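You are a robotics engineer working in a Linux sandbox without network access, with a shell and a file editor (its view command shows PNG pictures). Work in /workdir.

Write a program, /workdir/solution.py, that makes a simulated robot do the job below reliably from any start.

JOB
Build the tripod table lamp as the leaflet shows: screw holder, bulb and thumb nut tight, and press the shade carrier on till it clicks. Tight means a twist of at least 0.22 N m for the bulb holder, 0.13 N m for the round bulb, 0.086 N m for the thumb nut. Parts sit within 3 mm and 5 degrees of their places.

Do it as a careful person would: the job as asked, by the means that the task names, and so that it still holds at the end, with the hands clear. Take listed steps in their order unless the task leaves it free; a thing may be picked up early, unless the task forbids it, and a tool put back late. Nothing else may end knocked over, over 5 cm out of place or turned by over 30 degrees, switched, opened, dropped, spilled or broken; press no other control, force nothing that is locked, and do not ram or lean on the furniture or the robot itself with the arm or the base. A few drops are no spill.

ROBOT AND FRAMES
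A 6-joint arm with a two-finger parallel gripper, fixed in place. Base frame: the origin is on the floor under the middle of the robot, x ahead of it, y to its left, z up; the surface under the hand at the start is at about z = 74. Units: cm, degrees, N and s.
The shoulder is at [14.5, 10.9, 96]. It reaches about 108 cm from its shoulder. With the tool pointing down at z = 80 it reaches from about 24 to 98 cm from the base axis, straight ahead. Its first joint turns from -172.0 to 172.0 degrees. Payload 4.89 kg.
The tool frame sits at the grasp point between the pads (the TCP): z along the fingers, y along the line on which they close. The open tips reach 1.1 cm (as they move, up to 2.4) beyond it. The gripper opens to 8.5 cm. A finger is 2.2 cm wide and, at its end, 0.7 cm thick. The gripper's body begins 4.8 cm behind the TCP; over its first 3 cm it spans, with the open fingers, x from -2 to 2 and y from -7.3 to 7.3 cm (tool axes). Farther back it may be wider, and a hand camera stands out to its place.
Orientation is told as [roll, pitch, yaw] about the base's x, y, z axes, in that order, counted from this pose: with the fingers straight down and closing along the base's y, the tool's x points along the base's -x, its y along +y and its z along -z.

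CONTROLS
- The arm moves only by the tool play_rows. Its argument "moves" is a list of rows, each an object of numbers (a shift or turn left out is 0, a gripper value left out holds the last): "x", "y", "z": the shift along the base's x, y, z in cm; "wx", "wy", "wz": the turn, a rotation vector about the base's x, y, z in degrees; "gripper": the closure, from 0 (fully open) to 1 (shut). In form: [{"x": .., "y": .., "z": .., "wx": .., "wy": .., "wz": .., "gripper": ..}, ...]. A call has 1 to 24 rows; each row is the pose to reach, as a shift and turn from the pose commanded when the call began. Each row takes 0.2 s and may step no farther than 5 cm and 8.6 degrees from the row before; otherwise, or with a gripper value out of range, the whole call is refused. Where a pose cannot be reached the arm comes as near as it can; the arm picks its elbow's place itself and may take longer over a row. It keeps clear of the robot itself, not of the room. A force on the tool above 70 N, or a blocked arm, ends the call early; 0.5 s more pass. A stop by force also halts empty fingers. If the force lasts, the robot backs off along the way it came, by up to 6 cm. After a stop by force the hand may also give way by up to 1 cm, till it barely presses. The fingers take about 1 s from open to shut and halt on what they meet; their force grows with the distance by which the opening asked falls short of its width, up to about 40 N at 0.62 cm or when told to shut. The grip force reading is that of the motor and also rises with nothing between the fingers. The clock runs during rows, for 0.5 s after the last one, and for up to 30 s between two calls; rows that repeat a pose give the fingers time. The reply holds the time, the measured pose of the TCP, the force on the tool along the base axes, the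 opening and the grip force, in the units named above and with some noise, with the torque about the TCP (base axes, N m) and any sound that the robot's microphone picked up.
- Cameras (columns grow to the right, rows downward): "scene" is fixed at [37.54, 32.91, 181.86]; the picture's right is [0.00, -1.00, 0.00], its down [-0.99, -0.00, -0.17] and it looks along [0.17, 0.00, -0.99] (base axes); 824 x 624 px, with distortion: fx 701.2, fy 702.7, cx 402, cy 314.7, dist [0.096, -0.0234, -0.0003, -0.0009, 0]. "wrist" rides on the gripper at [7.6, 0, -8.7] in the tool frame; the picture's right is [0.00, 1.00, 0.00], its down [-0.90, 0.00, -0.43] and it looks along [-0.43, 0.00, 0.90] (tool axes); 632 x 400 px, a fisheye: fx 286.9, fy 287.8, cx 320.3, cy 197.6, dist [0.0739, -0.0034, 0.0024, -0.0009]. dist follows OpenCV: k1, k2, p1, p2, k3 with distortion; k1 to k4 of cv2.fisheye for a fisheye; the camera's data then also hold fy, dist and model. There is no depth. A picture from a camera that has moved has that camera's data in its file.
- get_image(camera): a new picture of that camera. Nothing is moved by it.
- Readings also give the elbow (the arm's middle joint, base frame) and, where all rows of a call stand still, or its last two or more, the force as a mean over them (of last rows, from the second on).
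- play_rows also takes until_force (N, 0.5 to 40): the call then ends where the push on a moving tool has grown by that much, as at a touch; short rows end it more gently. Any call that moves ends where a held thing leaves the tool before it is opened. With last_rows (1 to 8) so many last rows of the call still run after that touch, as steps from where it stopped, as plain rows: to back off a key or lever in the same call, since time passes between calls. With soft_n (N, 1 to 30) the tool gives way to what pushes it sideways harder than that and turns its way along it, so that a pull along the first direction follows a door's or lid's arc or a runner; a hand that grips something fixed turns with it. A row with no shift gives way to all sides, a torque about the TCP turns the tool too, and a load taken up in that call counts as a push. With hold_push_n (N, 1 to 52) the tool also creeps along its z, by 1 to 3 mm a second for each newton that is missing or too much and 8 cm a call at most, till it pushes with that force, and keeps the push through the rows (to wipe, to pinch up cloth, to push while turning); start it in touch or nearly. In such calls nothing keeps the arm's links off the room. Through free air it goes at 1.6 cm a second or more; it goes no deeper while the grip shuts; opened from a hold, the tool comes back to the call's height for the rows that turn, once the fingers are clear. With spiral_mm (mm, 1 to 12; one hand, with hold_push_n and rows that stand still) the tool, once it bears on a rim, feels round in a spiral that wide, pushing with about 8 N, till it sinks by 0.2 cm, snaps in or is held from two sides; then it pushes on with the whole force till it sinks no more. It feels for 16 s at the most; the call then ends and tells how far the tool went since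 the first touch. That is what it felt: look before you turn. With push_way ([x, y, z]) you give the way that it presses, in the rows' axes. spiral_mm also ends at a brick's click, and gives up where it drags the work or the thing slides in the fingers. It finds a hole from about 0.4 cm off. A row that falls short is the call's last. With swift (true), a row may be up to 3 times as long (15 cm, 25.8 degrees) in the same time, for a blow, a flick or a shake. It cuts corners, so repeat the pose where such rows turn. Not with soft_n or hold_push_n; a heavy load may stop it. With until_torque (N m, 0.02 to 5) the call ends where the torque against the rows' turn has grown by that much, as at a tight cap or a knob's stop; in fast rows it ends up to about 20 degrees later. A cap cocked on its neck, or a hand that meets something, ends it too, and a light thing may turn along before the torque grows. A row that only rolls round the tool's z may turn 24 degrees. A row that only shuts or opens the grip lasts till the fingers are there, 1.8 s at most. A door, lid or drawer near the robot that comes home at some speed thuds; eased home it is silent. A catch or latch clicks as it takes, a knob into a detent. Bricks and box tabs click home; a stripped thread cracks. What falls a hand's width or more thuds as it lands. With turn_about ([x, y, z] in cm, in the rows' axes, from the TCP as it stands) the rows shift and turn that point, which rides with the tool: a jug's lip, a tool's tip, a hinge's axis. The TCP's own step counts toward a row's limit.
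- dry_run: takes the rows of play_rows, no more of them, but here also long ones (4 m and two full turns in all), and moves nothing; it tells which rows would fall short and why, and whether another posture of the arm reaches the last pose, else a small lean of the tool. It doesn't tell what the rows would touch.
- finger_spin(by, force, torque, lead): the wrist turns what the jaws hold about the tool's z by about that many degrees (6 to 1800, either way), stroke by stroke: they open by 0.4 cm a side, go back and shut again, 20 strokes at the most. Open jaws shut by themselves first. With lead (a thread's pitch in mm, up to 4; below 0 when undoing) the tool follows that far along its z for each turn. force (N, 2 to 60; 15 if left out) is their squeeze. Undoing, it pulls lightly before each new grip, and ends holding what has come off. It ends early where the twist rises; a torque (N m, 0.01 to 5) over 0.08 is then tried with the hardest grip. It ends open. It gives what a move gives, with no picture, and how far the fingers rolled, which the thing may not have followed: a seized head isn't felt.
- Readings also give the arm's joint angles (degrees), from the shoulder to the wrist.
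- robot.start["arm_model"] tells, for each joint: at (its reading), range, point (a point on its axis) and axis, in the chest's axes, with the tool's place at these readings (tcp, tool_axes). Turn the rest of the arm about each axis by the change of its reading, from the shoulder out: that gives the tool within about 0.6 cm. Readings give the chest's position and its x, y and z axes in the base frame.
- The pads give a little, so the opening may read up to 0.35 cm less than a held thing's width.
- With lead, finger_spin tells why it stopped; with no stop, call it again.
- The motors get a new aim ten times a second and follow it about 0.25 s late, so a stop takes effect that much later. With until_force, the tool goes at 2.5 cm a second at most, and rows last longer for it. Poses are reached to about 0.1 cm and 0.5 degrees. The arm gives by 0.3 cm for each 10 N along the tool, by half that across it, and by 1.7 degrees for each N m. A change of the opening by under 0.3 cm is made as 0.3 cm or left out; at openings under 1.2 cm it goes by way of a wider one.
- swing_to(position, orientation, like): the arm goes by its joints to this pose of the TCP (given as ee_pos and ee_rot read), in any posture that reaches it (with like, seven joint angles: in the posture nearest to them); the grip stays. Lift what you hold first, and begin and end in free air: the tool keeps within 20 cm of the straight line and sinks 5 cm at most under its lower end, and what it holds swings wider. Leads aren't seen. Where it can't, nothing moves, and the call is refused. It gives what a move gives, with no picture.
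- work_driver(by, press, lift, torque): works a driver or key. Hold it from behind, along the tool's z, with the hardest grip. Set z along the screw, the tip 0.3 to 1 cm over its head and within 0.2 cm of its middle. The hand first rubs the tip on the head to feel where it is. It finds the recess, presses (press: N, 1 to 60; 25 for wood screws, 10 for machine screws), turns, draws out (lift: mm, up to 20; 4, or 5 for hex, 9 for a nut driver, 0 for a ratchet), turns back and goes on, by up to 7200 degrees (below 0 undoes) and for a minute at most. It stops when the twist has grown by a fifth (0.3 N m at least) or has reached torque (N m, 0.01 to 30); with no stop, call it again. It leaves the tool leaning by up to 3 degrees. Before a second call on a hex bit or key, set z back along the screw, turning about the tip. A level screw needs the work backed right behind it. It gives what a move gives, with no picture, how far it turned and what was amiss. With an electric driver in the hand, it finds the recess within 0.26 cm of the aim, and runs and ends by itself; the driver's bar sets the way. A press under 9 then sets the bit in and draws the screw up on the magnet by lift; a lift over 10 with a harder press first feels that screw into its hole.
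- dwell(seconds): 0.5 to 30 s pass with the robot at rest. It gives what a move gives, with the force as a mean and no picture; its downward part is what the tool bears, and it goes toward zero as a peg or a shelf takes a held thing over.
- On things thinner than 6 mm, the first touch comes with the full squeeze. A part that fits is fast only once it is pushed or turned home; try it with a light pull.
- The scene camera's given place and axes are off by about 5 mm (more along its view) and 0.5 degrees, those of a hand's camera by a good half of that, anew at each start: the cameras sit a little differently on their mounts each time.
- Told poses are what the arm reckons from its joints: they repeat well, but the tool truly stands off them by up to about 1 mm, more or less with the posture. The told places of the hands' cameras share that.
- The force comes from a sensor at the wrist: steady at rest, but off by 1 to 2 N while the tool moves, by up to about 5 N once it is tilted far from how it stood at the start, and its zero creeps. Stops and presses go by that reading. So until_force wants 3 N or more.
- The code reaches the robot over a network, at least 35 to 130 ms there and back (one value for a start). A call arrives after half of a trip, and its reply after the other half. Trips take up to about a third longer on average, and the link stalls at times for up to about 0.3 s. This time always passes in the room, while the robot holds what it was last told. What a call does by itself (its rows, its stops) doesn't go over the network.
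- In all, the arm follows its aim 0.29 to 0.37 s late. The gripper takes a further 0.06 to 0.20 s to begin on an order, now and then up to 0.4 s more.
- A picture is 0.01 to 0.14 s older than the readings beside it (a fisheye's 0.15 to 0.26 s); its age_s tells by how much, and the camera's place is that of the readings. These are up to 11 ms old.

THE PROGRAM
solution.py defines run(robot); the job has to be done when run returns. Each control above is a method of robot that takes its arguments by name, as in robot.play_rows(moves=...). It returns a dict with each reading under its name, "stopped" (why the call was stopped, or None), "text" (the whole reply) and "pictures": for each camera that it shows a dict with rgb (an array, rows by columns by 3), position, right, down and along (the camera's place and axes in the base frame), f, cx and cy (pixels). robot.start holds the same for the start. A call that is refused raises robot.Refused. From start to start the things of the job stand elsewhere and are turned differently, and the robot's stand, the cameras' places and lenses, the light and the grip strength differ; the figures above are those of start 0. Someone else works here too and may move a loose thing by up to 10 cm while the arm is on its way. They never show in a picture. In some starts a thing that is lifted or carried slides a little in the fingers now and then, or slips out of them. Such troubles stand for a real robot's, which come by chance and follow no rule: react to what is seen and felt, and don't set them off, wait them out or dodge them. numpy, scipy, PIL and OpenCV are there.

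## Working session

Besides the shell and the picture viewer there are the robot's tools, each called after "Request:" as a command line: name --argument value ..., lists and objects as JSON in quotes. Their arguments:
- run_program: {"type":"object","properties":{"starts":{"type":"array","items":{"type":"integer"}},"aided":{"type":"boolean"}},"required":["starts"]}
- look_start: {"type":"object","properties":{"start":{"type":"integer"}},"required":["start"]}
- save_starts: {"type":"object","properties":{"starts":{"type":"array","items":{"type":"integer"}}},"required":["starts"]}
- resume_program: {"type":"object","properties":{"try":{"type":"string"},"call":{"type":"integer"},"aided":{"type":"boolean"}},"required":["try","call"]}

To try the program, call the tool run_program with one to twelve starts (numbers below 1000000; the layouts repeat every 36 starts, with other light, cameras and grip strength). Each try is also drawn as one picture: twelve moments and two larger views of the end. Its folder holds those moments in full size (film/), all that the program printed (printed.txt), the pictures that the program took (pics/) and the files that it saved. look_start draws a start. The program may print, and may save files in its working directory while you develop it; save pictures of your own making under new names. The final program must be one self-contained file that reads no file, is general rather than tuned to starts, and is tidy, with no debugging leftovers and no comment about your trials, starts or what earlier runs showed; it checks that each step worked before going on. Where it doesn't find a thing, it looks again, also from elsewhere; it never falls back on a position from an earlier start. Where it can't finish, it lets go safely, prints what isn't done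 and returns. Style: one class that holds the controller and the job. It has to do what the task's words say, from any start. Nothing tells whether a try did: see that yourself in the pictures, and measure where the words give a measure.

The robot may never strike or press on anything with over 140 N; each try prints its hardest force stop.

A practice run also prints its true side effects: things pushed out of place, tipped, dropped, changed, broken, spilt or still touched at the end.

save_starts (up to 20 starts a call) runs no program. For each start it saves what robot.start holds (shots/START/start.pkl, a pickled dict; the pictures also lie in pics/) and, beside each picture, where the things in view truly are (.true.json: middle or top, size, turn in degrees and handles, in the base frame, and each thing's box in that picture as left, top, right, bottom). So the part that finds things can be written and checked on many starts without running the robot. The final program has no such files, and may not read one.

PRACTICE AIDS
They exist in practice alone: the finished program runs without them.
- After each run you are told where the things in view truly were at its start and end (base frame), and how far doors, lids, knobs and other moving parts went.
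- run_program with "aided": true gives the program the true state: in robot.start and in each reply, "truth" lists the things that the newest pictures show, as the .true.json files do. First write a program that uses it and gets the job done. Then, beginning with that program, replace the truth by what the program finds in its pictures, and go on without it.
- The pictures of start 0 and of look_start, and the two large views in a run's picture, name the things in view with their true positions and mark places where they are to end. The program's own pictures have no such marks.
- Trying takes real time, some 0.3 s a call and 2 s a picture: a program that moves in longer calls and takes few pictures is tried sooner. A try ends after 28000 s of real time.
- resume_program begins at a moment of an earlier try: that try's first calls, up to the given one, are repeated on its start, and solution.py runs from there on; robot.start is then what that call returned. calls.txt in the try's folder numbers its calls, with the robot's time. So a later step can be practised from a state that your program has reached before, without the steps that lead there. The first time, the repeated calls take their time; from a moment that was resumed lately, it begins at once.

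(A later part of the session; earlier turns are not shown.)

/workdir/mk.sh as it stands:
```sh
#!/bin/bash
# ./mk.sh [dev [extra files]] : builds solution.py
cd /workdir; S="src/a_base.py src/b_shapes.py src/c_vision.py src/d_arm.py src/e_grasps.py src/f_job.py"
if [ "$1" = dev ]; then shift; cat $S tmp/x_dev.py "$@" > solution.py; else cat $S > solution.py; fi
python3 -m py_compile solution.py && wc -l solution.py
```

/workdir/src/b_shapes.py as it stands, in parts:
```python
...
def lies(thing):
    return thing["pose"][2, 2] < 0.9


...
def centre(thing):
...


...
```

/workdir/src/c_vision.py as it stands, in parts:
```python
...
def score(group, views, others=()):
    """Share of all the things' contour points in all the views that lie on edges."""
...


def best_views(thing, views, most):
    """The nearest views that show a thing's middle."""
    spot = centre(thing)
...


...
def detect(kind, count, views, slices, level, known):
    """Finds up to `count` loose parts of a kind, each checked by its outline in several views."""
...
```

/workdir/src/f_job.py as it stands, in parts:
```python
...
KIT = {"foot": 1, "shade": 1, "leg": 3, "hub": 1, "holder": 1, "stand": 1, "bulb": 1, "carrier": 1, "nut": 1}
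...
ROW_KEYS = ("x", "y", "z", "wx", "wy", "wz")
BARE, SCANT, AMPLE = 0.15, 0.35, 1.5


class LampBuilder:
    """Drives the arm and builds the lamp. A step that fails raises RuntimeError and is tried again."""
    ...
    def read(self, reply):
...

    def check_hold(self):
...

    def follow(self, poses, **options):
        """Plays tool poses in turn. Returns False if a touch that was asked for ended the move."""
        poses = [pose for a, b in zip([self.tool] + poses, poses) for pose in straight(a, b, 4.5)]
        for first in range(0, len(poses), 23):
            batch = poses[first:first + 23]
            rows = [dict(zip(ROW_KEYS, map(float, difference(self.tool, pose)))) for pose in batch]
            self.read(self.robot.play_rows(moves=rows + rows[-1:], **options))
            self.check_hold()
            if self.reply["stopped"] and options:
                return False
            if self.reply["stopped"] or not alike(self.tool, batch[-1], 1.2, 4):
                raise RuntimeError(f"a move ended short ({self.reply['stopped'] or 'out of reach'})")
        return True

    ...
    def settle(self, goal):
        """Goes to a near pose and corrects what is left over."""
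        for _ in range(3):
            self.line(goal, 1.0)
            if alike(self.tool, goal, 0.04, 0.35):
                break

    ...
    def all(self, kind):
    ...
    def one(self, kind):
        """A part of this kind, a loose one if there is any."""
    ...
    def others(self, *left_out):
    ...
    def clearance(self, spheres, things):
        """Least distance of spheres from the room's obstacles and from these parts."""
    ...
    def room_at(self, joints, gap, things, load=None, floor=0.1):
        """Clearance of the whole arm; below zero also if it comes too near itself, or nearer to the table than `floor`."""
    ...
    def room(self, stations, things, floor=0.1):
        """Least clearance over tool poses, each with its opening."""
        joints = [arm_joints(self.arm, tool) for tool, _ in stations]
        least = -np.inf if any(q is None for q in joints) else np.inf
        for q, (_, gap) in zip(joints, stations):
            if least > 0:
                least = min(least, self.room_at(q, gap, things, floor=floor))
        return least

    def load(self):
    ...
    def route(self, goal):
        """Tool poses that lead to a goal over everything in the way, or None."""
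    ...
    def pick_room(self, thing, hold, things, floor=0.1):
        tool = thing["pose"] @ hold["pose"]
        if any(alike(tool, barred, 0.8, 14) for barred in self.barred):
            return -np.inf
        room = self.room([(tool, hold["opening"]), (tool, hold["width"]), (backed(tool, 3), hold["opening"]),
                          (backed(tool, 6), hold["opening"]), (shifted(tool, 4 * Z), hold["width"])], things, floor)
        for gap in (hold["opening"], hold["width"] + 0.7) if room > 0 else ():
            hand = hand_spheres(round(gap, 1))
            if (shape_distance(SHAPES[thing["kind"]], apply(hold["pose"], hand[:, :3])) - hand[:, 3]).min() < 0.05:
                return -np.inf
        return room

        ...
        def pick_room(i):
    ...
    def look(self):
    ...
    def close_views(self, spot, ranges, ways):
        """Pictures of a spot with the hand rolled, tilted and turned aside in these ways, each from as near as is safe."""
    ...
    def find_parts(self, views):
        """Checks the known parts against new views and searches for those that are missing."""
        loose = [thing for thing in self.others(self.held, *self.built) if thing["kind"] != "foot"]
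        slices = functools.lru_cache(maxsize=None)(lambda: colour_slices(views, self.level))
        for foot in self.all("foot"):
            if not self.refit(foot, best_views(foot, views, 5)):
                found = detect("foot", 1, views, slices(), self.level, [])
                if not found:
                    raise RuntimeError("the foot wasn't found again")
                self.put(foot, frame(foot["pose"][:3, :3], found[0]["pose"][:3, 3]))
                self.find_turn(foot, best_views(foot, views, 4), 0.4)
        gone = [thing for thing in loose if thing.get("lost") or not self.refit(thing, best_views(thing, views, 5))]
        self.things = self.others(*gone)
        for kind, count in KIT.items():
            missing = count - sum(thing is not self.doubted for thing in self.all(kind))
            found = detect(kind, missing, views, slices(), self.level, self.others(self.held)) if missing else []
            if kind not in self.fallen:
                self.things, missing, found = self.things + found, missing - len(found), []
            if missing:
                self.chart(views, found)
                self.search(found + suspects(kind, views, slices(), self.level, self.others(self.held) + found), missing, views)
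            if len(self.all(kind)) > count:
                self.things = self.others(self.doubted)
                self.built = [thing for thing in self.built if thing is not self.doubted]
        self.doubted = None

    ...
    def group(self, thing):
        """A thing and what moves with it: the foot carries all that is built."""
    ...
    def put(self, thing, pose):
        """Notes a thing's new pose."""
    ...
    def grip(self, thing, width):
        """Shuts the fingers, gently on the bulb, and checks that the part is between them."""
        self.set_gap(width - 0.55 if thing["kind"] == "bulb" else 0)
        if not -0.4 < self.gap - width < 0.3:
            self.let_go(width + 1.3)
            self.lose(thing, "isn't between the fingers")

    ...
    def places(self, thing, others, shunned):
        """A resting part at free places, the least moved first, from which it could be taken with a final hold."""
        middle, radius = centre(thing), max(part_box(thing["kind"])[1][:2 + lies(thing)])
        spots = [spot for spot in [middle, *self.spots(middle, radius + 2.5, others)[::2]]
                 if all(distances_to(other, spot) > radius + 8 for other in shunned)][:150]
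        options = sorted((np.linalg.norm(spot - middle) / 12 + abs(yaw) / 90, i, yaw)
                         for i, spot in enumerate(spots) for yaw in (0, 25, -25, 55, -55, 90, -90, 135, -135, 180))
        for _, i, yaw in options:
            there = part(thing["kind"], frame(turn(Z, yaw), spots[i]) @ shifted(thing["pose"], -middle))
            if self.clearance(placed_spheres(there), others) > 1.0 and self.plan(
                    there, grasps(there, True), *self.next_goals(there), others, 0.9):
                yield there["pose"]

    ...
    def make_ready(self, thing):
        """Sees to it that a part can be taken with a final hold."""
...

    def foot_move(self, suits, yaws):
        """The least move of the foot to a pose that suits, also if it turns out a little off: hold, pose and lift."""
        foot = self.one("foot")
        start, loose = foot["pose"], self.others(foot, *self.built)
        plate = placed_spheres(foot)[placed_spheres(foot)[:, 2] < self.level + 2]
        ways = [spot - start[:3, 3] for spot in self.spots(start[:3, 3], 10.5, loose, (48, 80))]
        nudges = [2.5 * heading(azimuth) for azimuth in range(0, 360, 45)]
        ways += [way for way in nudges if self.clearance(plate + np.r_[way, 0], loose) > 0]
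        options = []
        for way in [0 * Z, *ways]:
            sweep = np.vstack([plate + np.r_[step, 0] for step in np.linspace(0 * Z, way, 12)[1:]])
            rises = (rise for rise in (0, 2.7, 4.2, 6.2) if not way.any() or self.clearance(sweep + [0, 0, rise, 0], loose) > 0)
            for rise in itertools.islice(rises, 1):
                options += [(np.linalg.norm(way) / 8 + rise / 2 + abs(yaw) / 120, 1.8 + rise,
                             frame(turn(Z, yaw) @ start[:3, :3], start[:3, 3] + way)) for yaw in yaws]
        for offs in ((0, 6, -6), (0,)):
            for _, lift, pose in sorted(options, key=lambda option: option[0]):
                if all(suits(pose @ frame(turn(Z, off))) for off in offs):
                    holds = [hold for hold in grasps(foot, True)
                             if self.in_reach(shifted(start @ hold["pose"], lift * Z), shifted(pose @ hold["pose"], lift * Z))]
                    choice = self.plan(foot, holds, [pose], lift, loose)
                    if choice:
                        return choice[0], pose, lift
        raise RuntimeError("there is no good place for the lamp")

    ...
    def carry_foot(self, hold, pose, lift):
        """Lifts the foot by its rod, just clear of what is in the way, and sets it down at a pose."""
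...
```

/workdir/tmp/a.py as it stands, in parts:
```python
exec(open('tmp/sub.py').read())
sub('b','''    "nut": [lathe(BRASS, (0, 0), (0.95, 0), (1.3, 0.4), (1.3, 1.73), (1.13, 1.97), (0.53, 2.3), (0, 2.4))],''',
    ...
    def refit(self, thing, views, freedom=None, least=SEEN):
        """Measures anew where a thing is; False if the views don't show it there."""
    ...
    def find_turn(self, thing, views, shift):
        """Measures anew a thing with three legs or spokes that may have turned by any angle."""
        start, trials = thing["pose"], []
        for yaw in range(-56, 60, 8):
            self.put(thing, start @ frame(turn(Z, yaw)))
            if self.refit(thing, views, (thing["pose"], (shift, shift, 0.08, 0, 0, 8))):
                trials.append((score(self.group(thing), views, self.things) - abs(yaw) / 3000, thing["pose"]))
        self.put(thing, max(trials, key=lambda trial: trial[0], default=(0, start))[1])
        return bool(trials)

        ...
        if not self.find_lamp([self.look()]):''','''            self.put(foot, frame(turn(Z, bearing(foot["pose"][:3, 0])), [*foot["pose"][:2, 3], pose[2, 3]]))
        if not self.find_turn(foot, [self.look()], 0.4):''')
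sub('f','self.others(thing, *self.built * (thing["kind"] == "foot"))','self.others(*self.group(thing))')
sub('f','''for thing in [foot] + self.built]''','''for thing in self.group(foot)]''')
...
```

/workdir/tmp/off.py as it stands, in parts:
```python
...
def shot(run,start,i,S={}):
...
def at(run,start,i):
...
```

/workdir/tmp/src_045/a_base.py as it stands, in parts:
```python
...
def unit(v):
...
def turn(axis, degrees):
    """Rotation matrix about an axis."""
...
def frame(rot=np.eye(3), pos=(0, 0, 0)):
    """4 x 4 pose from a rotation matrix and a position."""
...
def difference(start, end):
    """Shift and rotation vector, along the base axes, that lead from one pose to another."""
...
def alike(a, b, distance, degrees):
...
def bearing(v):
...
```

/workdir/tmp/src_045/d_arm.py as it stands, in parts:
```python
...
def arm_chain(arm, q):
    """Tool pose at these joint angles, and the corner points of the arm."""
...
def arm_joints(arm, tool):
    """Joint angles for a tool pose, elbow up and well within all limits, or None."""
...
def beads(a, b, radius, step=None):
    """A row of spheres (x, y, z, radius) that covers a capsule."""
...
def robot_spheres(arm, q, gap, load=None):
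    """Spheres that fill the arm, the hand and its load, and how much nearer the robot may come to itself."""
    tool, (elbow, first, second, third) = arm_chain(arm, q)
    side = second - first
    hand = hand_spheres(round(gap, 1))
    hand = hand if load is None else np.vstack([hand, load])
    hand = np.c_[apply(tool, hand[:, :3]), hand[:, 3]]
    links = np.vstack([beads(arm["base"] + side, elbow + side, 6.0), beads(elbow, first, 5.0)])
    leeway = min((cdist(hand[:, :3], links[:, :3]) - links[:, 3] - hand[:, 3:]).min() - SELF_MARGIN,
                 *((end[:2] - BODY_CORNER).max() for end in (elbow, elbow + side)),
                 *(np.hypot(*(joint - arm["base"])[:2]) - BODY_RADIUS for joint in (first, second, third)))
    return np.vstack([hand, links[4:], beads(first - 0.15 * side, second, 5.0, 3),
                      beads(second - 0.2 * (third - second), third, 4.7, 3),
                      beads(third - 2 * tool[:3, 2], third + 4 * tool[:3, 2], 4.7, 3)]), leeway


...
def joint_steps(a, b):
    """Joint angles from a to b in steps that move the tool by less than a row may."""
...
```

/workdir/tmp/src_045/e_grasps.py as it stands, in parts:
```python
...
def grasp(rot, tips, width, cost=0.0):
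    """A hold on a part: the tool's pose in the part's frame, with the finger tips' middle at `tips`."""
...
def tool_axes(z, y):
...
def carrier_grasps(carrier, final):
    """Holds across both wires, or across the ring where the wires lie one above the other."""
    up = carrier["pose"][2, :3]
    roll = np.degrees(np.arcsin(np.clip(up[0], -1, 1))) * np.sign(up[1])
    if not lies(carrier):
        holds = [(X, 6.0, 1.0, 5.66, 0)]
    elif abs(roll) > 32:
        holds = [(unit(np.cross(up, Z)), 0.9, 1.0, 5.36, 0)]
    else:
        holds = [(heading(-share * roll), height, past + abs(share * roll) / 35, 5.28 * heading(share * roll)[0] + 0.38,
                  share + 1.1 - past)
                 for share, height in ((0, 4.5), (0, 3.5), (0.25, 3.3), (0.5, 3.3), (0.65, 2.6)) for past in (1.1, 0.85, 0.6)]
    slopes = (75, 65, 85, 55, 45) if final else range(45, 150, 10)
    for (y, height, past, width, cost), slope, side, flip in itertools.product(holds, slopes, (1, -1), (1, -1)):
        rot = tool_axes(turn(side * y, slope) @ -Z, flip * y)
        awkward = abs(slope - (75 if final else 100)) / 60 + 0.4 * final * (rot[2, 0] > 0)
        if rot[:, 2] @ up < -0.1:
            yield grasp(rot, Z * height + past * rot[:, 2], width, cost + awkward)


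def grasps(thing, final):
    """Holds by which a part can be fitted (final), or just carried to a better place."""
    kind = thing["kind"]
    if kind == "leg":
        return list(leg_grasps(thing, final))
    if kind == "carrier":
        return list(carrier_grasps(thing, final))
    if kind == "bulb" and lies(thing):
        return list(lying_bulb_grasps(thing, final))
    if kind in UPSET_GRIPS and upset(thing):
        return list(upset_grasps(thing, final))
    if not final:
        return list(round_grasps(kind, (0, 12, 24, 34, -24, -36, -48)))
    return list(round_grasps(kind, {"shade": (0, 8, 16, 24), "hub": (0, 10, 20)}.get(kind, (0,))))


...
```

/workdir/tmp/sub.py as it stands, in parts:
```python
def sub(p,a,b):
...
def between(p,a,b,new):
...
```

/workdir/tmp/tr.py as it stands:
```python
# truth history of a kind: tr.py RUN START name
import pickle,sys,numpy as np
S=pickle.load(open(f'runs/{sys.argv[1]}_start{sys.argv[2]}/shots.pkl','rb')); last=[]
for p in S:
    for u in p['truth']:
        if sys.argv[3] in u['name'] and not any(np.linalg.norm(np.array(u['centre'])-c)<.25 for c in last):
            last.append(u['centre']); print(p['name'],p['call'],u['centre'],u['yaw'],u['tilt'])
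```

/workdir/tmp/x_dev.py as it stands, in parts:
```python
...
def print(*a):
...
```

```bash
cd /workdir && cat > tmp/x6.py <<'E'
def MAIN(d):
    a=d.arm; N=np.array([9.9,57.9,102.7]); B=bearing(N-a['base'])
    def Q(r,z,s):
        z=z-a['base'][2]; A,F=a['upper'],a['fore']; bend=(r*r+z*z-A*A-F*F)/(2*A*F); q3=np.arccos(bend); q2=np.arctan2(r,z)-np.arctan2(F*np.sin(q3),A+F*bend)
        q2,q3=np.degrees([q2,q3]); return np.array([B-np.degrees(np.arcsin(s/58)),q2,q3,min(q2+q3+170,262),90,90.])
    J=lambda q: d.follow([arm_chain(a,p)[0] for p in joint_steps(d.joints,q)])
    def f(q):
        e,fi,se=arm_chain(a,q)[1][:3]; u,s=unit(fi-e),unit(se-fi); return np.array([u,s,np.cross(u,s)])@(N-fi)
    q=d.joints.copy(); q[0]=48; J(q)
    q=Q(58,122,0); q[0]=48; J(q)
    for r,s in ((58,0),(58,-3),(58,-6),(58,-8.5),(58,3),(64,0),(70,0),(70,-3),(70,3),(77,0),(77,-3)):
        top=118 if r<75 else 112
        J(Q(r,top,s))
        try:
            for z in np.arange(top-(5 if r==58 else 6),98,-0.3):
                d.follow([arm_chain(a,Q(r,z,s))[0]]); L={k:v for k,v in d.reply.items() if 'lean' in k}
                if L: break
            print('r',r,'s',s,'z %.1f'%z,f(d.joints),L)
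        except RuntimeError as e: print('   ',r,s,e,f(d.joints))
        J(Q(r,top,s))
    d.look()
E
./mk.sh dev tmp/x6.py
```

```text
2217 solution.py
```

Request:
resume_program --try "047_start25" --call 1149 --aided true

```text
start 25: the program ran to its end; ended at 2751 s after 246 calls; force stops 0; side effects: none; picture: runs/052_start25/film.png
truly, at the start (base frame, cm): lamp foot middle [16.8, 63.4, 82.1], turned -5.0 degrees; lamp leg middle [45.7, 64.8, 74.7], turned -48.0 degrees; lamp leg middle [54.9, 63.0, 74.7], turned -44.0 degrees; lamp leg middle [63.4, 53.6, 74.7], turned -61.0 degrees; lamp hub middle [44.9, 76.2, 75.0], turned -177.0 degrees; drum shade middle [21.9, 99.6, 79.3], turned -48.0 degrees; bulb holder middle [36.0, 33.5, 75.8], turned 5.0 degrees; round bulb middle [38.0, 55.1, 75.5], turned 128.0 degrees; shade carrier middle [36.9, 71.8, 75.8], turned -136.0 degrees; thumb nut middle [34.2, 87.4, 75.2], turned -50.0 degrees
truly, at the end (base frame, cm): lamp foot middle [10.0, 57.9, 82.1], turned -71.0 degrees; lamp leg middle [6.8, 56.8, 81.6], turned 20.0 degrees; drum shade middle [10.0, 57.9, 95.3], turned 168.0 degrees
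real 75 s cpu 1 s mem 91 MB
```

```bash
cd /workdir && cut -c1-260 runs/052_start25/log.txt | grep -v "hardest press.*} gap" | head -120
```

```text
r 58 s 0 z 109.1 [ 3.57  0.05 -5.51] {'the forearm leant on something, up to 21 N': ''}
r 58 s -3 z 108.2 [ 3.01 -2.99 -4.7 ] {'the forearm leant on something, up to 12 N': ''}
r 58 s -6 z 106.1 [ 1.72 -6.02 -3.04] {'the forearm leant on something, up to 7 N': ''}
r 58 s -8.5 z 106.1 [ 1.46 -8.53 -3.22] {'the forearm leant on something, up to 9 N': ''}
r 58 s 3 z 109.1 [ 3.29  3.09 -5.47] {'the forearm leant on something, up to 6 N': ''}
r 64 s 0 z 106.6 [-3.02 -0.05 -6.43] {'the forearm leant on something, up to 12 N': ''}
r 70 s 0 z 104.8 [-10.11  -0.05  -6.93] {'the forearm leant on something, up to 4 N': ''}
r 70 s -3 z 104.5 [-10.06  -2.79  -6.79] {'the forearm leant on something, up to 7 N': ''}
r 70 s 3 z 104.5 [-9.78  3.09 -6.78] {'the forearm leant on something, up to 16 N': ''}
r 77 s 0 z 102.1 [-18.44   0.05  -4.52] {'the forearm leant on something, up to 10 N': ''}
r 77 s -3 z 101.8 [-18.74  -2.99  -4.24] {'the forearm leant on something, up to 7 N': ''}
real 75 s cpu 1 s mem 91 MB
```

```bash
cd /workdir; grep -n "" runs/047_start25/log.txt | grep -v "^[0-9]*:     [a-z]" | grep -A75 "fit nut" | cut -c1-175 | grep -v "refit \(hub\|holder\|stand\|bulb\|carrier\)" | head -110; python3 tmp/tr.py 047 25 nut
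```

```text
32:  [124 280s] refit nut ['32', '33', '30', '22', '35'] OK 0.83 moved [ 0.05 -0.03  0.    0.    0.    0.  ] err [0.17 0.02 0.  ] tilt 0.0/0
33:  [124 280s] search
46:[137 312s] fit_leg
47:  [137 312s] insert leg
48:    [137 312s] pick leg [64. 54. 75.] cost 0.30 q [ 30.  51.  89. 168.  80. 162.]
49:    [145 344s] refit leg ['40'] OK 0.95 moved [-0.16 -0.02  0.    0.    0.    0.1 ] err [ 0.02 -0.03  0.03] tilt 90.0/90
50:    [152 355s] held gap 1.2 F [1.4, -0.5, -1.0]
51:    [157 369s] refit foot ['41'] OK 0.92 moved [-0.02 -0.04 -0.05  0.    0.   -0.03] err [ 0.14 -0.02 -0.06] tilt 0.0/0 yaw -0.4
52:    [157 369s] hold leg 41 0.43 -> 0.87 (73) in tool [ 0.1  -0.09 -0.08  0.05 -1.67 -0.07] err [ 0.15 -0.07 -0.01] tilt 19.8/159
53:    [161 380s] sink 2.07 of 3.00 True z 76.63 calls 3 F [0.1, 0.1, 1.0]
54:    [167 389s] sink 0.55 of 1.20 True z 76.39 calls 2 F [0.5, -0.5, 0.5]
55:    [170 393s] sink 0.32 of 0.90 True z 76.42 calls 2 F [-1.5, -1.3, -0.6]
56:    [173 399s] sink 0.58 of 1.32 True z 76.39 calls 2 F [0.5, -0.8, 0.1]
57:    [176 402s] sink 0.02 of 0.80 True z 76.43 calls 2 F [0.4, -1.1, 0.2]
58:    [177 405s] stand_up corner [ 0.15 -0.    1.14] pivot 0.3 F [-0.27  0.1  -0.8 ]
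59:    [179 411s] sink 1.04 of 1.60 True z 74.99 calls 2 F [1.1, 0.0, 0.5]
60:  [183 416s] refit leg ['42'] OK 0.87 moved [-0.13  0.14 -0.02  0.03 -0.52  1.64] err [ 0.12  0.04 -0.08] tilt 0.5/179
61:[183 416s] fit_leg
62:  [183 416s] insert leg
63:    [183 416s] pick leg [46. 65. 75.] cost 0.00 q [ 44.  50. 101. 189.  77. 164.]
64:    [188 429s] refit leg ['43'] OK 0.91 moved [-0.12 -0.02  0.    0.   -0.   -0.12] err [0.14 0.04 0.03] tilt 90.0/90
65:    [195 440s] held gap 1.2 F [1.1, 0.3, -1.2]
66:    [199 450s] refit foot ['44'] OK 0.95 moved [-0.05  0.08  0.09  0.    0.    0.07] err [0.09 0.07 0.03] tilt 0.0/0 yaw -0.3
67:    [199 450s] hold leg 44 0.74 -> 0.85 (89) in tool [-0.12 -0.    0.05  0.13 -0.18  0.51] err [0.19 0.02 0.03] tilt 21.0/159
68:    [203 460s] sink 2.09 of 3.00 True z 76.65 calls 3 F [2.0, 0.8, 0.5]
69:    [209 470s] sink 0.63 of 1.20 True z 76.43 calls 2 F [1.8, 0.7, 0.7]
70:    [212 474s] sink 0.31 of 0.90 True z 76.51 calls 2 F [2.2, 1.6, -0.2]
71:    [215 479s] sink 0.55 of 1.32 True z 76.35 calls 2 F [0.8, 1.1, -1.0]
72:    [218 483s] sink 0.12 of 0.80 True z 76.39 calls 2 F [0.9, 1.1, 0.5]
73:    [219 486s] stand_up corner [ 0.16 -0.02  1.02] pivot 0.4 F [ 1.84 -2.88 -0.2 ]
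74:    [221 492s] sink 1.12 of 1.60 True z 75.00 calls 2 F [0.9, 2.4, 1.3]
75:  [225 497s] refit leg ['45'] OK 0.80 moved [ 0.25  0.05 -0.01 -0.42  0.38  0.95] err [0.33 0.11 0.02] tilt 0.6/180
76:[225 497s] fit_leg
77:  [225 497s] carry_foot 1.8
78:    [225 497s] pick foot [17. 63. 74.] cost 0.00 q [ 68.  26.  93. 119.  90. -36.]
79:    [228 505s] refit foot ['46'] OK 0.54 moved [ 0.1  -0.04 -0.05  0.    0.    0.45] err [ 0.19  0.03 -0.02] tilt 0.0/0 yaw 0.2
80:    [235 515s] held gap 0.92 F [0.6, -0.3, -14.4]
81:    [239 528s] sink 1.62 of 2.81 True z 74.22 calls 3 F [0.0, 2.0, -10.4]
82:    [243 532s] find_turn foot True 0.57 [ 0.15  0.05 -0.03  0.    0.    5.  ] err [ 0.13 -0.01 -0.  ] tilt 0.0/0 yaw -0.3
83:  [243 532s] insert leg
84:    [243 532s] pick leg [55. 56. 75.] cost 0.30 q [ 43.  61.  51.  85. 105. -27.]
85:    [246 540s] refit leg ['48'] OK 0.94 moved [0.03 0.07 0.   0.   0.   0.1 ] err [0.17 0.01 0.03] tilt 90.0/90
86:    [253 550s] held gap 1.2 F [-0.2, 0.9, -0.9]
87:    [256 556s] refit foot ['49'] OK 0.75 moved [-0.01 -0.   -0.08  0.    0.   -0.01] err [ 0.12 -0.02 -0.08] tilt 0.0/0 yaw -0.3
88:    [256 556s] hold leg 49 0.74 -> 0.87 (79) in tool [ 0.11  0.01  0.06  0.05  0.29 -0.08] err [ 0.03  0.04 -0.08] tilt 158.5/21
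89:    [262 569s] sink 2.05 of 3.00 True z 76.60 calls 3 F [-1.8, 0.1, 0.0]
90:    [266 576s] sink 0.60 of 1.20 True z 76.41 calls 2 F [-2.6, -0.2, -0.1]
91:    [269 580s] sink 0.24 of 0.90 True z 76.43 calls 2 F [-1.4, -2.3, -1.1]
92:    [272 585s] sink 0.53 of 1.32 True z 76.36 calls 2 F [-0.7, -0.7, -1.2]
93:    [275 589s] sink 0.00 of 0.80 True z 76.39 calls 2 F [-0.8, -0.8, -1.4]
94:    [276 591s] stand_up corner [ 0.02 -0.01  1.13] pivot 0.0 F [ 2.4  -0.21 -1.4 ]
95:    [278 597s] sink 1.14 of 1.60 True z 74.92 calls 2 F [-2.7, 0.4, -0.3]
96:  [282 602s] refit leg ['50'] OK 0.82 moved [-0.04  0.01 -0.    0.31 -0.15  0.81] err [-0.    0.01 -0.08] tilt 179.7/0
97:[282 602s] choose_site
98:  [282 602s] insert bulb
99:    [282 602s] pick bulb [35. 55. 74.] cost 0.00 q [ 39.  43.  86. 110.  70.  43.]
101:    [294 627s] held gap 3.67 F [-0.1, -1.1, -0.9]
103:    [298 634s] hold bulb 52 0.47 -> 0.79 (79) in tool [-0.07  0.17 -0.07 -1.54  0.68  0.96] err [ 0.11 -0.05  0.08] tilt 2.1/4
104:    [304 645s] sink 1.78 of 3.12 True z 76.14 calls 3 F [2.1, 0.8, 1.1]
106:    [307 647s] tip rise -0.14 53 0.79 -> 0.86 (79) moved [-0.03  0.03 -0.03] err [0.07 0.01 0.08] tilt 0.7/2
107:    [313 660s] sink 1.94 of 2.79 True z 74.55 calls 3 F [1.5, 1.7, 2.1]
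108:    [315 664s] sink 0.01 of 0.85 True z 74.55 calls 2 F [2.4, 1.6, 0.9]
110:  [319 669s] relay shade
111:    [319 669s] pick shade [ 22. 100.  74.] cost 0.85 q [ 72.  68.  38. 140.  85.  -8.]
112:    [323 677s] refit shade ['55'] OK 0.87 moved [-0.06 -0.09  0.    0.    0.    0.17] err [ 0.12 -0.06 -0.01] tilt 0.0/0 yaw -0.3
113:    [329 687s] held gap 2.4 F [1.3, -1.1, -2.6]
114:    [329 687s] set_down
115:      [332 691s] hold shade 56 0.65 -> 0.77 (817) in tool [ 0.02 -0.1   0.01  0.04  0.06 -0.09] err [ 0.12 -0.07 -0.01] tilt 0.5/1 yaw 0.7
116:      [336 702s] sink 1.97 of 2.33 True z 73.96 calls 3 F [0.6, -1.0, -0.2]
117:      [340 706s] refit shade ['57'] OK 0.84 moved [0.09 0.03 0.   0.   0.   0.07] err [ 0.09  0.03 -0.01] tilt 0.0/0 yaw 0.6
118:  [340 706s] relay nut
119:    [340 706s] pick nut [34. 87. 74.] cost 0.30 q [ 64.  67.  43. 122.  91.   4.]
120:    [344 713s] refit nut ['58'] OK 0.86 moved [-0.11 -0.03  0.    0.    0.    0.  ] err [ 0.06 -0.    0.  ] tilt 0.0/0
121:    [351 724s] held gap 2.64 F [0.7, -0.1, -1.8]
122:    [351 724s] set_down
123:      [354 727s] hold nut 59 0.81 -> 0.90 (49) in tool [ 0.05 -0.07 -0.09  0.    0.04 -0.02] err [ 0.09 -0.05  0.11] tilt 0.3/0
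124:      [358 737s] sink 1.89 of 2.36 True z 74.07 calls 3 F [1.5, -0.4, 0.4]
125:      [362 741s] refit nut ['60'] OK 0.88 moved [0.06 0.09 0.   0.   0.   0.  ] err [ 0.16 -0.01  0.  ] tilt 0.0/0
126:  [362 741s] carry_foot 1.8
127:    [362 741s] pick foot [16. 64. 74.] cost 0.00 q [ 69.  27.  92. 119.  90.  -1.]
128:    [366 750s] refit foot ['61'] OK 0.46 moved [ 0.03  0.03  0.06  0.    0.   -0.  ] err [ 0.14  0.01 -0.02] tilt 0.0/0 yaw -0.3
129:    [373 760s] held gap 0.92 F [1.3, -0.5, -15.4]
130:    [378 774s] sink 1.58 of 2.85 True z 74.19 calls 4 F [1.1, -0.2, -12.2]
131:    [382 779s] find_turn foot True 0.46 [ 0.14  0.07  0.03  0.    0.   -5.87] err [ 0.12  0.05 -0.05] tilt 0.0/0 yaw -0.3
132:  [382 779s] carry_foot 1.8
133:    [382 779s] pick foot [10. 58. 74.] cost 0.00 q [ 72.  18. 104. 123.  90.   9.]
134:    [385 786s] refit foot ['63'] OK 0.46 moved [ 0.02 -0.02  0.02  0.    0.   -0.  ] err [ 0.14  0.03 -0.04] tilt 0.0/0 yaw -0.3
135:    [392 797s] held gap 0.92 F [0.6, -0.4, -14.4]
136:    [396 807s] sink 1.57 of 2.74 True z 74.11 calls 3 F [2.0, 0.2, -11.2]
137:    [400 812s] find_turn foot True 0.48 [ 0.04 -0.14 -0.02  0.    0.   -7.09] err [ 0.19 -0.06 -0.07] tilt 0.0/0 yaw -2.3
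138:  [400 812s] carry_foot 1.8
139:    [400 812s] pick foot [10. 58. 74.] cost 0.00 q [ 73.  19. 104. 123.  90.  -4.]
140:    [403 820s] refit foot ['65'] OK 0.51 moved [0.02 0.   0.05 0.   0.   0.  ] err [ 0.21 -0.06 -0.02] tilt 0.0/0 yaw -2.3
141:    [410 830s] held gap 0.96 F [0.1, -0.9, -14.3]
142:    [414 841s] sink 1.75 of 2.81 True z 73.99 calls 3 F [0.8, 1.3, -11.9]
143:    [418 846s] find_turn foot True 0.52 [ 0.13 -0.02  0.01  0.    0.    0.14] err [ 0.2  -0.04 -0.06] tilt 0.0/0 yaw -2.3
144:Trouble: the foot doesn't come to stand right.
145:[419 850s] survey
146:  [466 950s] refit foot ['79', '80', '67', '77', '71'] OK 0.47 moved [-0.04  0.    0.01  0.    0.    0.  ] err [ 0.17 -0.04 -0.05] tilt 0.0/0 yaw -2.3
147:  [466 950s] refit shade ['80', '79', '67', '77', '71'] OK 0.73 moved [ 0.01  0.04  0.    0.    0.   -0.12] err [ 0.1   0.07 -0.01] tilt 0.0/0 yaw 0.4
153:  [466 950s] refit nut ['79', '78', '77', '67', '80'] OK 0.86 moved [0.09 0.04 0.   0.   0.   0.  ] err [0.25 0.03 0.  ] tilt 0.0/0
166:[466 950s] choose_site
167:  [466 950s] carry_foot 1.8
168:    [466 950s] pick foot [10. 58. 74.] cost 0.00 q [ 73.  19. 104. 122.  90.  -4.]
169:    [470 962s] refit foot ['81'] OK 0.49 moved [ 0.04  0.01 -0.01  0.    0.    0.  ] err [ 0.21 -0.02 -0.05] tilt 0.0/0 yaw -2.3
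170:    [477 972s] held gap 0.96 F [1.1, 0.0, -14.6]
171:    [481 983s] sink 1.70 of 2.75 True z 74.01 calls 3 F [2.3, 0.8, -11.9]
172:    [485 987s] find_turn foot True 0.51 [ 0.15 -0.07 -0.    0.    0.    0.79] err [ 0.18 -0.   -0.05] tilt 0.0/0 yaw -2.4
173:  [485 987s] carry_foot 1.8
174:    [485 987s] pick foot [10. 58. 74.] cost 0.00 q [ 73.  19. 104. 123.  90.  -5.]
0 3 [34.2, 87.4, 75.2] -50.0 0
59 354 [28.0, 73.9, 79.2] -50.0 0
60 362 [27.9, 74.1, 75.2] -50.0 0
122 873 [29.9, 72.1, 79.2] -50.0 1
123 879 [26.2, 74.7, 75.2] 152.0 180
141 947 [28.1, 71.9, 79.2] 35.0 90
142 955 [27.9, 71.7, 75.4] 36.0 90
144 968 [30.0, 74.0, 78.9] -161.0 1
145 976 [29.7, 74.0, 75.2] -161.0 0
147 989 [9.5, 57.9, 104.8] -148.0 0
148 998 [9.3, 58.0, 103.1] -148.0 0
149 1126 [10.0, 57.9, 101.7] 120.0 0
```

```bash
cd /workdir && cat tmp/t_sim.py; cat tmp/t_drop.py; cat tmp/simall.sh; nproc; free -m; grep -h "left the tool" runs/04[457]*/log.txt | cut -c1-220 | head -8
```

```text
# offline kinematic mock: runs the planner through the whole job
exec(open('tmp/lib.py').read())
for f in ('e_grasps','f_job'): exec(compile(open(f'src/{f}.py').read(),f'src/{f}.py','exec'))
import traceback
np.set_printoptions(precision=1,suppress=True,linewidth=170)
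V=os.environ.get('V')
class Sim(LampBuilder):
    def __init__(s,i):
        S=pickle.load(open(f'tmp/st/{i}.pkl','rb')); s.S=S
        class R: Refused=ValueError; start=None
        s.robot=R
        s.arm=S['arm']; s.level=74.; s.things=S['things']; s.built=[]; s.held=s.hold=None; s.field=distance_field(S['heights']); s.table=S['table']
        s.tool=S['tool']; s.joints=S['joints']; s.gap=8.5; s.ev=[]; s.rows=0; s.least=(9,''); s.stage=''; s.doubted=None; s.reply={'wrist_force':[0,0,0],'heard':'snap'}; s.barred=[]; s.fallen=set()
    def follow(s,poses,**o):
        for p in poses:
            q=arm_joints(s.arm,p)
            if q is None: raise RuntimeError(f'MOCK unreachable {p[:3,3]} from q {s.joints}')
            if abs(q-s.joints).max()>45: raise RuntimeError(f'MOCK joint jump {s.joints} {q}')
            if robot_spheres(s.arm,q,s.gap)[1]<0: s.ev.append('!self')
            s.joints=q; s.tool=p; s.rows+=1
            if s.held: s.put(s.held,s.tool@inverse(s.hold['pose']))
        return True
    def set_gap(s,g):
        s.gap=max(g,s.want) if g<s.gap else g
    want=0
    def pick(s,t,hold,lift=4.0):
        if V: print('  pick',t['kind'],centre(t),'tilt %.0f'%angle((t['pose']@hold['pose'])[:3,2],-Z),'room %.2f'%s.pick_room(t,hold,s.others(t)),arm_joints(s.arm,t['pose']@hold['pose']))
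        s.want=hold['width']; s.gap=hold['opening']; super().pick(t,hold,lift); s.want=0
    def grip(s,k,w): s.gap=w
    def pause(s): pass
    def look(s): return None
    def refit(s,*a,**k): return True
    def measure_hold(s,v): pass
    def measure_base(s,b): pass
    def find_turn(s,*a): return True
    def measure_tip(s,v,r): pass
    def feel(s,way,f=4):
        if f==11: s.touches=[-1.0]
        k=s.touches.pop(0) if s.touches else .5; s.line(shifted(s.tool,unit(way)*(k if k>0 else np.linalg.norm(way)+k))); return True
    touches=[]
    def insert(s,t,seat): s.touches=[2,.65,.3,.45,.01,1.15] if t['kind']=='leg' else [-1.2,-.7] if seat.beside else [-.7]; return super().insert(t,seat)
    def survey(s): pass
    def set_down(s,g): s.touches=[-.4]; super().set_down(g)
    def screw(s,t):
        t['pose']=shifted(t['pose'],-SEATS[t['kind']].travel*Z); s.let_go(ROUND_GRIPS[t['kind']][0]+1.5)
    def relay(s,t,sh=()):
        a=centre(t); r=super().relay(t,sh); s.ev.append('relay %s %.0f t%.0f'%(t['kind'],np.linalg.norm(centre(t)-a),angle(t['pose'][:3,2],Z))+'X'*(not r)); return r
    def carry_foot(s,hold,pose,lift):
        d=difference(s.one('foot')['pose'],pose); r=super().carry_foot(hold,pose,lift)
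        if 1: s.ev.append('foot %.0f/%.0f%s'%(np.linalg.norm(d[:3]),d[5],'^'*(lift>2)))
        return r
    def attempt(s,step):
        t0=time.time()
        try: step(); return True
        except RuntimeError as e:
            s.ev.append(f'** {e}')
            if V: traceback.print_exc()
            return False
        finally:
            if time.time()-t0>12: s.ev.append('(%.0fs)'%(time.time()-t0))
def picture(s):
    h=s.S['heights']; k=6
    im=np.where(np.isinf(h),40,np.where(h>0,200-5*np.minimum(h,28),np.where(s.table,245,215))).astype(np.uint8); im=cv2.cvtColor(cv2.resize(im[::-1,::-1].copy(),None,fx=k,fy=k,interpolation=cv2.INTER_NEAREST),cv2.COLOR_GRAY2BGR)
    px=lambda p:(int((AREA[1][1]-.5-p[1])*k),int((AREA[1][0]-.5-p[0])*k))
    for r in (40,60,80,92): cv2.circle(im,px(s.arm['base']),r*k,(200,160,160),1)
    for t in s.things:
        col={'bulb':(0,0,255),'stand':(255,0,0),'carrier':(0,160,200),'leg':(30,70,130),'nut':(255,0,255),'holder':(0,160,0)}.get(t['kind'],(90,130,170))
        for p in placed_spheres(t): cv2.circle(im,px(p),int(p[3]*k*.7),col,-1)
    return im[:int(118*k),int(18*k):int(140*k)]
if __name__=='__main__':
  ims=[]
  for i in map(int,sys.argv[1:]):
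    s=Sim(i); t0=time.time(); ims.append(picture(s))
    import io,contextlib
    if V: s.build()
    else:
        with contextlib.redirect_stdout(io.StringIO()) as o: s.build()
    print(i,'OK' if len(s.built)==9 else f'FAIL {len(s.built)}','%.0fs'%(time.time()-t0),s.rows,'rows','; '.join(s.ev),flush=True); ims.append(picture(s))
  if os.environ.get('P'): mont(ims,'tmp/m.png',min(4,len(ims)))
# mock: a part in a random rest at a random place; can it be made ready?
exec(open('tmp/t_sim.py').read().split("if __name__")[0])
for seed in map(int,sys.argv[2:]):
    rng=np.random.default_rng(seed); s=Sim(seed%36); kind=sys.argv[1]; t=s.one(kind); R=UPSETS.get(kind,[])+RESTS[kind][:1]*(kind in('leg','bulb','carrier'))
    rest=R[rng.integers(len(R))][0]; c=centre(t)
    while True:
        spot=np.r_[c[:2]+rng.normal(0,8,2),74]; u=resting(kind,rest,rng.uniform(0,360),spot)
        if s.clearance(placed_spheres(u),s.others(t))>-.2 and s.table[tuple((spot[:2]-AREA[0]).astype(int))]: break
    t['pose']=u['pose']; t0=time.time(); a=angle(t['pose'][:3,2],Z); gap=s.clearance(placed_spheres(u),s.others(t))
    ok=s.attempt(lambda: s.fit_leg(1) if 0 else s.make_ready(t))
    if ok and kind=='leg':
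        s.things=[x for x in s.things if x is t or x['kind']!='leg' or x.update(kind='leg') is None]; s.all=lambda k,f=s.all:[t] if k=='leg' else f(k); ok=s.attempt(lambda: s.fit_leg(1))
    print(kind,seed,'OK' if ok else 'FAIL','tilt %.0f gap %.1f r %.0f'%(a,gap,np.linalg.norm((spot-s.arm['base'])[:2])),'%.0fs'%(time.time()-t0),'; '.join(s.ev),flush=True)
#!/bin/bash
cd /workdir; export OMP_NUM_THREADS=1 OPENBLAS_NUM_THREADS=1
echo ${@:-$(seq 0 35)} | tr ' ' '\n' | xargs -P2 -I{} sh -c "timeout ${T:-40} python3 tmp/t_sim.py {} 2>&1 | tail -1 | grep . || echo {} timeout" | sort -n
2
               total        used        free      shared  buff/cache   available
Mem:            3984         371        3476          13         379        3613
Swap:              0           0           0
      [539] play_rows {'stopped': 'stopped in row 8: the held thing left the tool; the commanded pose is now the measured one', 'heard': 'thud'} gap 0.0
      [595] play_rows {'stopped': 'stopped in row 5: the held thing left the tool; the commanded pose is now the measured one'} gap 0.0
      [661] play_rows {'stopped': 'stopped in row 8: the held thing left the tool; the commanded pose is now the measured one', 'heard': 'thud'} gap 0.0
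      [766] play_rows {'stopped': 'stopped in row 16: the held thing left the tool; the commanded pose is now the measured one', 'heard': 'thud'} gap 0.0
      [743] play_rows {'stopped': 'stopped in row 17: the held thing left the tool; the commanded pose is now the measured one', 'heard': 'thud'} gap 0.0
      [177] play_rows {'stopped': 'stopped in row 3: the held thing left the tool; the commanded pose is now the measured one'} gap 0.0
    [177 365s] short, left [ 0.07 -0.07  0.    0.05 -0.09 -0.  ] q [ 62.1  49.7  50.  100.1  89.7 -56.9] F [-0.3, 0.0, 0.7] T [0.0, -0.04, 0.01] stopped in row 3: the held thing left the tool; the commanded pose is now t
      [671] play_rows {'stopped': 'stopped in row 21: the held thing left the tool; the commanded pose is now the measured one', 'heard': 'thud'} gap 0.0
```

```bash
cd /workdir && cat tmp/sub.py && python3 - <<'E'
exec(open('tmp/sub.py').read())
# forearm knob
sub('d','''    links = np.vstack([beads(arm["base"] + side, elbow + side, 6.0), beads(elbow, first, 5.0)])''',
'''    links = np.vstack([beads(arm["base"] + side, elbow + side, 6.0), beads(elbow, first, 5.0)])''')
sub('d','''    return np.vstack([hand, links[4:], beads(first - 0.15 * side, second, 5.0, 3),''',
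'''    return np.vstack([hand, links[4:], beads(first - 0.22 * side, first + 0.22 * side, 7.0, 3), beads(first, second, 5.0, 3),''')
# blocked arm
sub('f','''            self.check_hold()
            if self.reply["stopped"] and options:
                return False
''','''            self.check_hold()
            if "blocked" in (self.reply["stopped"] or ""):
                self.barred.append(self.tool)
            elif self.reply["stopped"] and options:
                return False
''')
sub('f','''        tool = thing["pose"] @ hold["pose"]
        if any(alike(tool, barred, 0.8, 14) for barred in self.barred):
            return -np.inf
        room = self.room''','''        tool = thing["pose"] @ hold["pose"]
        room = self.room''')
sub('f','''        joints = [arm_joints(self.arm, tool) for tool, _ in stations]
        least = -np.inf if any(q is None for q in joints) else np.inf
''','''        joints = [arm_joints(self.arm, tool) for tool, _ in stations]
        barred = any(alike(stations[0][0], tool, 1.0, 14) for tool in self.barred)
        least = -np.inf if barred or any(q is None for q in joints) else np.inf
''')
# find_turn
sub('f','''                trials.append((score(self.group(thing), views, self.things) - abs(yaw) / 3000, thing["pose"]))''',
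'''                own, whole = (score(members, views, self.things) for members in ([thing], self.group(thing)))
                trials.append((own + 0.15 * whole - abs(yaw) / 4000, thing["pose"]))''')
# grip check
sub('f','''        if not -0.4 < self.gap - width < 0.3:''','''        if not max(width - 0.4, 0.08) < self.gap < width + 0.3:''')
# foot moves
between('f','''        for _ in range(3):
            if suits(foot["pose"]):''','''    def foot_move(''','''        for tries in itertools.count():
            if suits(foot["pose"]):
                return
            if tries == 3:
                raise RuntimeError("the foot doesn't come to stand right")
            self.carry_foot(*self.foot_move(suits, yaws))

''')
sub('f','''        for offs in ((0, 6, -6), (0,)):
            for _, lift, pose in sorted(options, key=lambda option: option[0]):
                if all(suits(pose @ frame(turn(Z, off))) for off in offs):''','''        for errors in (FOOT_ERRORS, FOOT_ERRORS[:1]):
            for _, lift, pose in sorted(options, key=lambda option: option[0]):
                if all(suits(pose @ frame(turn(Z, yaw), (x, y, 0))) for x, y, yaw in errors):''')
sub('f','''BARE, SCANT, AMPLE = 0.15, 0.35, 1.5
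''','''BARE, SCANT, AMPLE = 0.15, 0.35, 1.5
FOOT_ERRORS = ((0, 0, 0), (0.5, 0, 6), (-0.5, 0, -6), (0, 0.5, 0), (0, -0.5, 0))
''')
# roomy places
sub('f','''        """A resting part at free places, the least moved first, from which it could be taken with a final hold."""''',
'''        """A resting part at free places from which it could be taken with a final hold, near and open ones first."""''')
sub('f','''        options = sorted((np.linalg.norm(spot - middle) / 12 + abs(yaw) / 90, i, yaw)
                         for i, spot in enumerate(spots) for yaw in (0, 25, -25, 55, -55, 90, -90, 135, -135, 180))''',
'''        costs = [np.linalg.norm(spot - middle) / 12 - min(self.clearance(np.r_[spot + 10 * Z, radius + 7][None], []), 0) / 2
                 for spot in spots]
        options = sorted((cost + abs(yaw) / 90, i, yaw)
                         for i, cost in enumerate(costs) for yaw in (0, 25, -25, 55, -55, 90, -90, 135, -135, 180))''')
# single wire
sub('e','''            yield grasp(rot, Z * height + past * rot[:, 2], width, cost + awkward)

''','''            yield grasp(rot, Z * height + past * rot[:, 2], width, cost + awkward)


def wire_grasps(carrier):
    """Holds on one wire of a lying carrier, for which the hand needs little room and may lean well aside."""
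    up = carrier["pose"][2, :3]
    for side, lean, slope, flip in itertools.product((1, -1), (0, 20, -20, 35, -35), (90, 65, 115), (1, -1)):
        y = turn(Z, lean) @ unit(np.cross(Z, up))
        rot = tool_axes(turn(y, slope) @ Z, flip * y)
        yield grasp(rot, np.array([2.64 * side, 0, 4.5]) + 0.6 * rot[:, 2], 0.38, 2.5 + abs(lean) / 60)

''')
sub('e','''        return list(carrier_grasps(thing, final))''','''        return [*carrier_grasps(thing, final), *(wire_grasps(thing) if lies(thing) and not final else ())]''')
E
cat > tmp/t1.py <<'E'
exec(open('tmp/off.py').read())
s,v=at('047',16,73); t=s.one('carrier'); print(centre(t))
for h in wire_grasps(t):
    tool=t['pose']@h['pose']; r=s.pick_room(t,h,s.others(t))
    if r>0: print(tool[:3,2],r,h['cost'])
s.ev=[]; s.make_ready(t); print(s.ev,centre(t))
# find_turn replay
v,st=shot('047',21,34); s,v=at('047',21,34); f=s.one('foot'); a=f['pose']; LampBuilder.refit.__get__(s); 
s.refit=LampBuilder.refit.__get__(s); t0=time.time(); print(LampBuilder.find_turn(s,f,[v],.4),difference(a,f['pose']),time.time()-t0)
E
python3 tmp/t1.py
```

```text
def sub(p,a,b):
    p=p if '/' in p else {'a':'src/a_base.py','b':'src/b_shapes.py','c':'src/c_vision.py','d':'src/d_arm.py','e':'src/e_grasps.py','f':'src/f_job.py','x':'tmp/x_dev.py'}[p]
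    s=open(p).read(); assert s.count(a)>=1,(p,a); open(p,'w').write(s.replace(a,b))
def between(p,a,b,new):
    p=p if '/' in p else {'a':'src/a_base.py','b':'src/b_shapes.py','c':'src/c_vision.py','d':'src/d_arm.py','e':'src/e_grasps.py','f':'src/f_job.py','x':'tmp/x_dev.py'}[p]
    s=open(p).read(); i=s.index(a); j=s.index(b,i+1); open(p,'w').write(s[:i]+new+s[j:])
[-4.2 89.8 75.9]Traceback (most recent call last):
  File "/workdir/tmp/t1.py", line 6, in <module>
    s.ev=[]; s.make_ready(t); print(s.ev,centre(t))
             ~~~~~~~~~~~~^^^
  File "src/f_job.py", line 559, in make_ready
    self.clear_round(thing)
    ~~~~~~~~~~~~~~~~^^^^^^^
  File "src/f_job.py", line 551, in clear_round
    self.lose(thing, "can't be reached")
    ~~~~~~~~~^^^^^^^^^^^^^^^^^^^^^^^^^^^
  File "src/f_job.py", line 364, in lose
    raise RuntimeError(f"the {thing['kind']} {trouble}")
RuntimeError: the carrier can't be reached
```

```bash
cd /workdir && python3 - <<'E'
exec(open('tmp/sub.py').read())
sub('e','''        y = turn(Z, lean) @ unit(np.cross(Z, up))
        rot = tool_axes(turn(y, slope) @ Z, flip * y)''','''        y = turn(Z, lean) @ unit(np.cross(up, Z))
        rot = tool_axes(turn(y, slope) @ Z, flip * y)''')
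E
python3 tmp/t1.py
```

```text
[-4.2 89.8 75.9]
[ 0.2  0.1 -1. ] 1.553292213927039 2.5
[ 0.2  0.1 -1. ] 1.553292213927039 2.5
[-0.   0.4 -0.9] 3.0 2.8333333333333335
[-0.   0.4 -0.9] 3.0 2.8333333333333335
[ 0.3  0.6 -0.7] 3.0 2.8333333333333335
[ 0.3  0.6 -0.7] 3.0 2.8333333333333335
[-0.1  0.6 -0.8] 3.0 3.0833333333333335
[-0.1  0.6 -0.8] 3.0 3.0833333333333335
[ 0.2  0.7 -0.6] 2.407508096542246 3.0833333333333335
[ 0.2  0.7 -0.6] 2.407508096542246 3.0833333333333335
[-0.1  0.6 -0.8] 1.8759251016884013 3.0833333333333335
[-0.1  0.6 -0.8] 1.8759251016884013 3.0833333333333335
[ 0.2  0.7 -0.6] 1.0328765958584873 3.0833333333333335
[ 0.2  0.7 -0.6] 1.0328765958584873 3.0833333333333335
['relay carrier 14 t102'] [-4.  76.  75.9]
True [0.  0.  0.  0.  0.  3.7] 1.1682541370391846
```

```bash
cd /workdir && python3 - <<'E'
exec(open('tmp/sub.py').read())
sub('f','''            if not self.refit(foot, best_views(foot, views, 5)):
                found = detect("foot", 1, views, slices(), self.level, [])
                if not found:
                    raise RuntimeError("the foot wasn't found again")
                self.put(foot, frame(foot["pose"][:3, :3], found[0]["pose"][:3, 3]))
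                self.find_turn(foot, best_views(foot, views, 4), 0.4)
''','''            moved_away = not self.refit(foot, best_views(foot, views, 5))
            if moved_away:
                found = detect("foot", 1, views, slices(), self.level, [])
                if not found:
                    raise RuntimeError("the foot wasn't found again")
                self.put(foot, frame(foot["pose"][:3, :3], found[0]["pose"][:3, 3]))
            if moved_away or len(self.built) <= KIT["leg"]:
                self.find_turn(foot, best_views(foot, views, 4), 0.4)
''')
sub('f','''        if not self.find_turn(foot, [self.look()], 0.4):
            raise RuntimeError("the foot isn't where it was put")''','''        views = [self.look(), *self.close_views(centre(foot), (22, 26, 30), ((0, 25, 0),))]
        if not self.find_turn(foot, views, 0.4):
            raise RuntimeError("the foot isn't where it was put")''')
sub('tmp/t_sim.py','''    def look(s): return None''','''    def look(s): return None
    def tour(s,poses):
        for pose in poses:
            path=s.route(pose) if s.room_at(arm_joints(s.arm,pose),s.gap,s.others(s.held),s.load())>AMPLE else None
            if path: s.follow(path)
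            else: s.ev.append('noview')
        return []''')
E
T=120 tmp/simall.sh
```

```text
0 OK 14s 1224 rows foot 4/-80; relay nut 5 t0; foot 12/0
1 OK 15s 1155 rows foot 5/-100; relay nut 17 t0; foot 26/0
2 OK 9s 1211 rows foot 0/-60; relay leg 8 t90; foot 0/-120
3 OK 20s 1255 rows relay leg 0 t90; relay leg 0 t90; foot 2/-120; foot 23/0; (13s)
4 OK 8s 1031 rows foot 0/-120
5 OK 13s 1244 rows relay leg 22 t90; foot 0/-120; foot 6/0
6 OK 16s 1135 rows foot 2/0; foot 9/0
7 OK 11s 1227 rows foot 0/100; relay carrier 8 t101; foot 28/0^
8 OK 11s 1154 rows foot 0/40; foot 2/-140
9 OK 11s 1313 rows foot 0/-40; foot 0/-120; foot 28/0
10 OK 15s 1216 rows foot 0/-20; foot 0/100; foot 2/0
11 OK 12s 1334 rows foot 0/-60; foot 0/-20; foot 0/-120; relay bulb 13 t72; foot 8/0
12 OK 13s 1242 rows foot 0/-80; foot 0/-120; foot 4/0
13 OK 16s 1130 rows foot 2/0; foot 7/0
14 OK 15s 1161 rows foot 8/20; foot 2/-120; foot 4/0
15 OK 9s 1225 rows foot 0/-20; foot 0/-20; relay holder 13 t0; foot 7/0
16 OK 10s 1169 rows foot 0/-40; foot 0/-120; foot 4/0
17 OK 16s 1163 rows foot 0/-80; foot 4/0
18 OK 8s 1112 rows foot 2/20; foot 2/-60
19 OK 9s 1191 rows foot 0/-20; relay leg 16 t90; foot 0/-100
20 OK 14s 1208 rows foot 0/-40; foot 2/20; foot 28/0^
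21 OK 7s 1026 rows foot 0/-20; foot 0/-120
22 OK 13s 1321 rows foot 0/20; relay leg 14 t90; foot 0/-120; relay holder 20 t0; relay nut 22 t0; foot 29/0
23 OK 15s 1333 rows foot 0/80; foot 3/-60; relay bulb 18 t74; foot 16/0
24 FAIL 3 5s 556 rows foot 0/40; foot 33/-100^; relay bulb 0 t72X; ** the bulb can't be reached
25 OK 16s 1289 rows foot 0/60; foot 2/20; relay shade 30 t0; relay nut 15 t0; foot 10/0
26 OK 15s 1115 rows foot 0/20; foot 0/-60; relay holder 8 t0; foot 23/0
27 OK 11s 1187 rows foot 0/-40; foot 0/-120; foot 26/0^
28 OK 6s 1077 rows foot 0/-40
29 OK 12s 1145 rows foot 1/-20; foot 0/-120; foot 6/0
30 OK 8s 1262 rows foot 0/-20; relay leg 0 t90; foot 0/60; relay nut 9 t0
31 OK 12s 1204 rows relay leg 7 t90; relay leg 14 t90; foot 0/-100; foot 14/0
32 OK 9s 1237 rows foot 0/20; foot 2/-60; relay bulb 0 t74
33 OK 13s 1408 rows foot 0/-40; foot 0/-120; relay carrier 26 t101; foot 41/0^
34 OK 15s 1167 rows foot 2/-20; foot 2/-40; foot 0/-120; foot 4/0
35 OK 9s 1033 rows foot 0/40; foot 4/0
```

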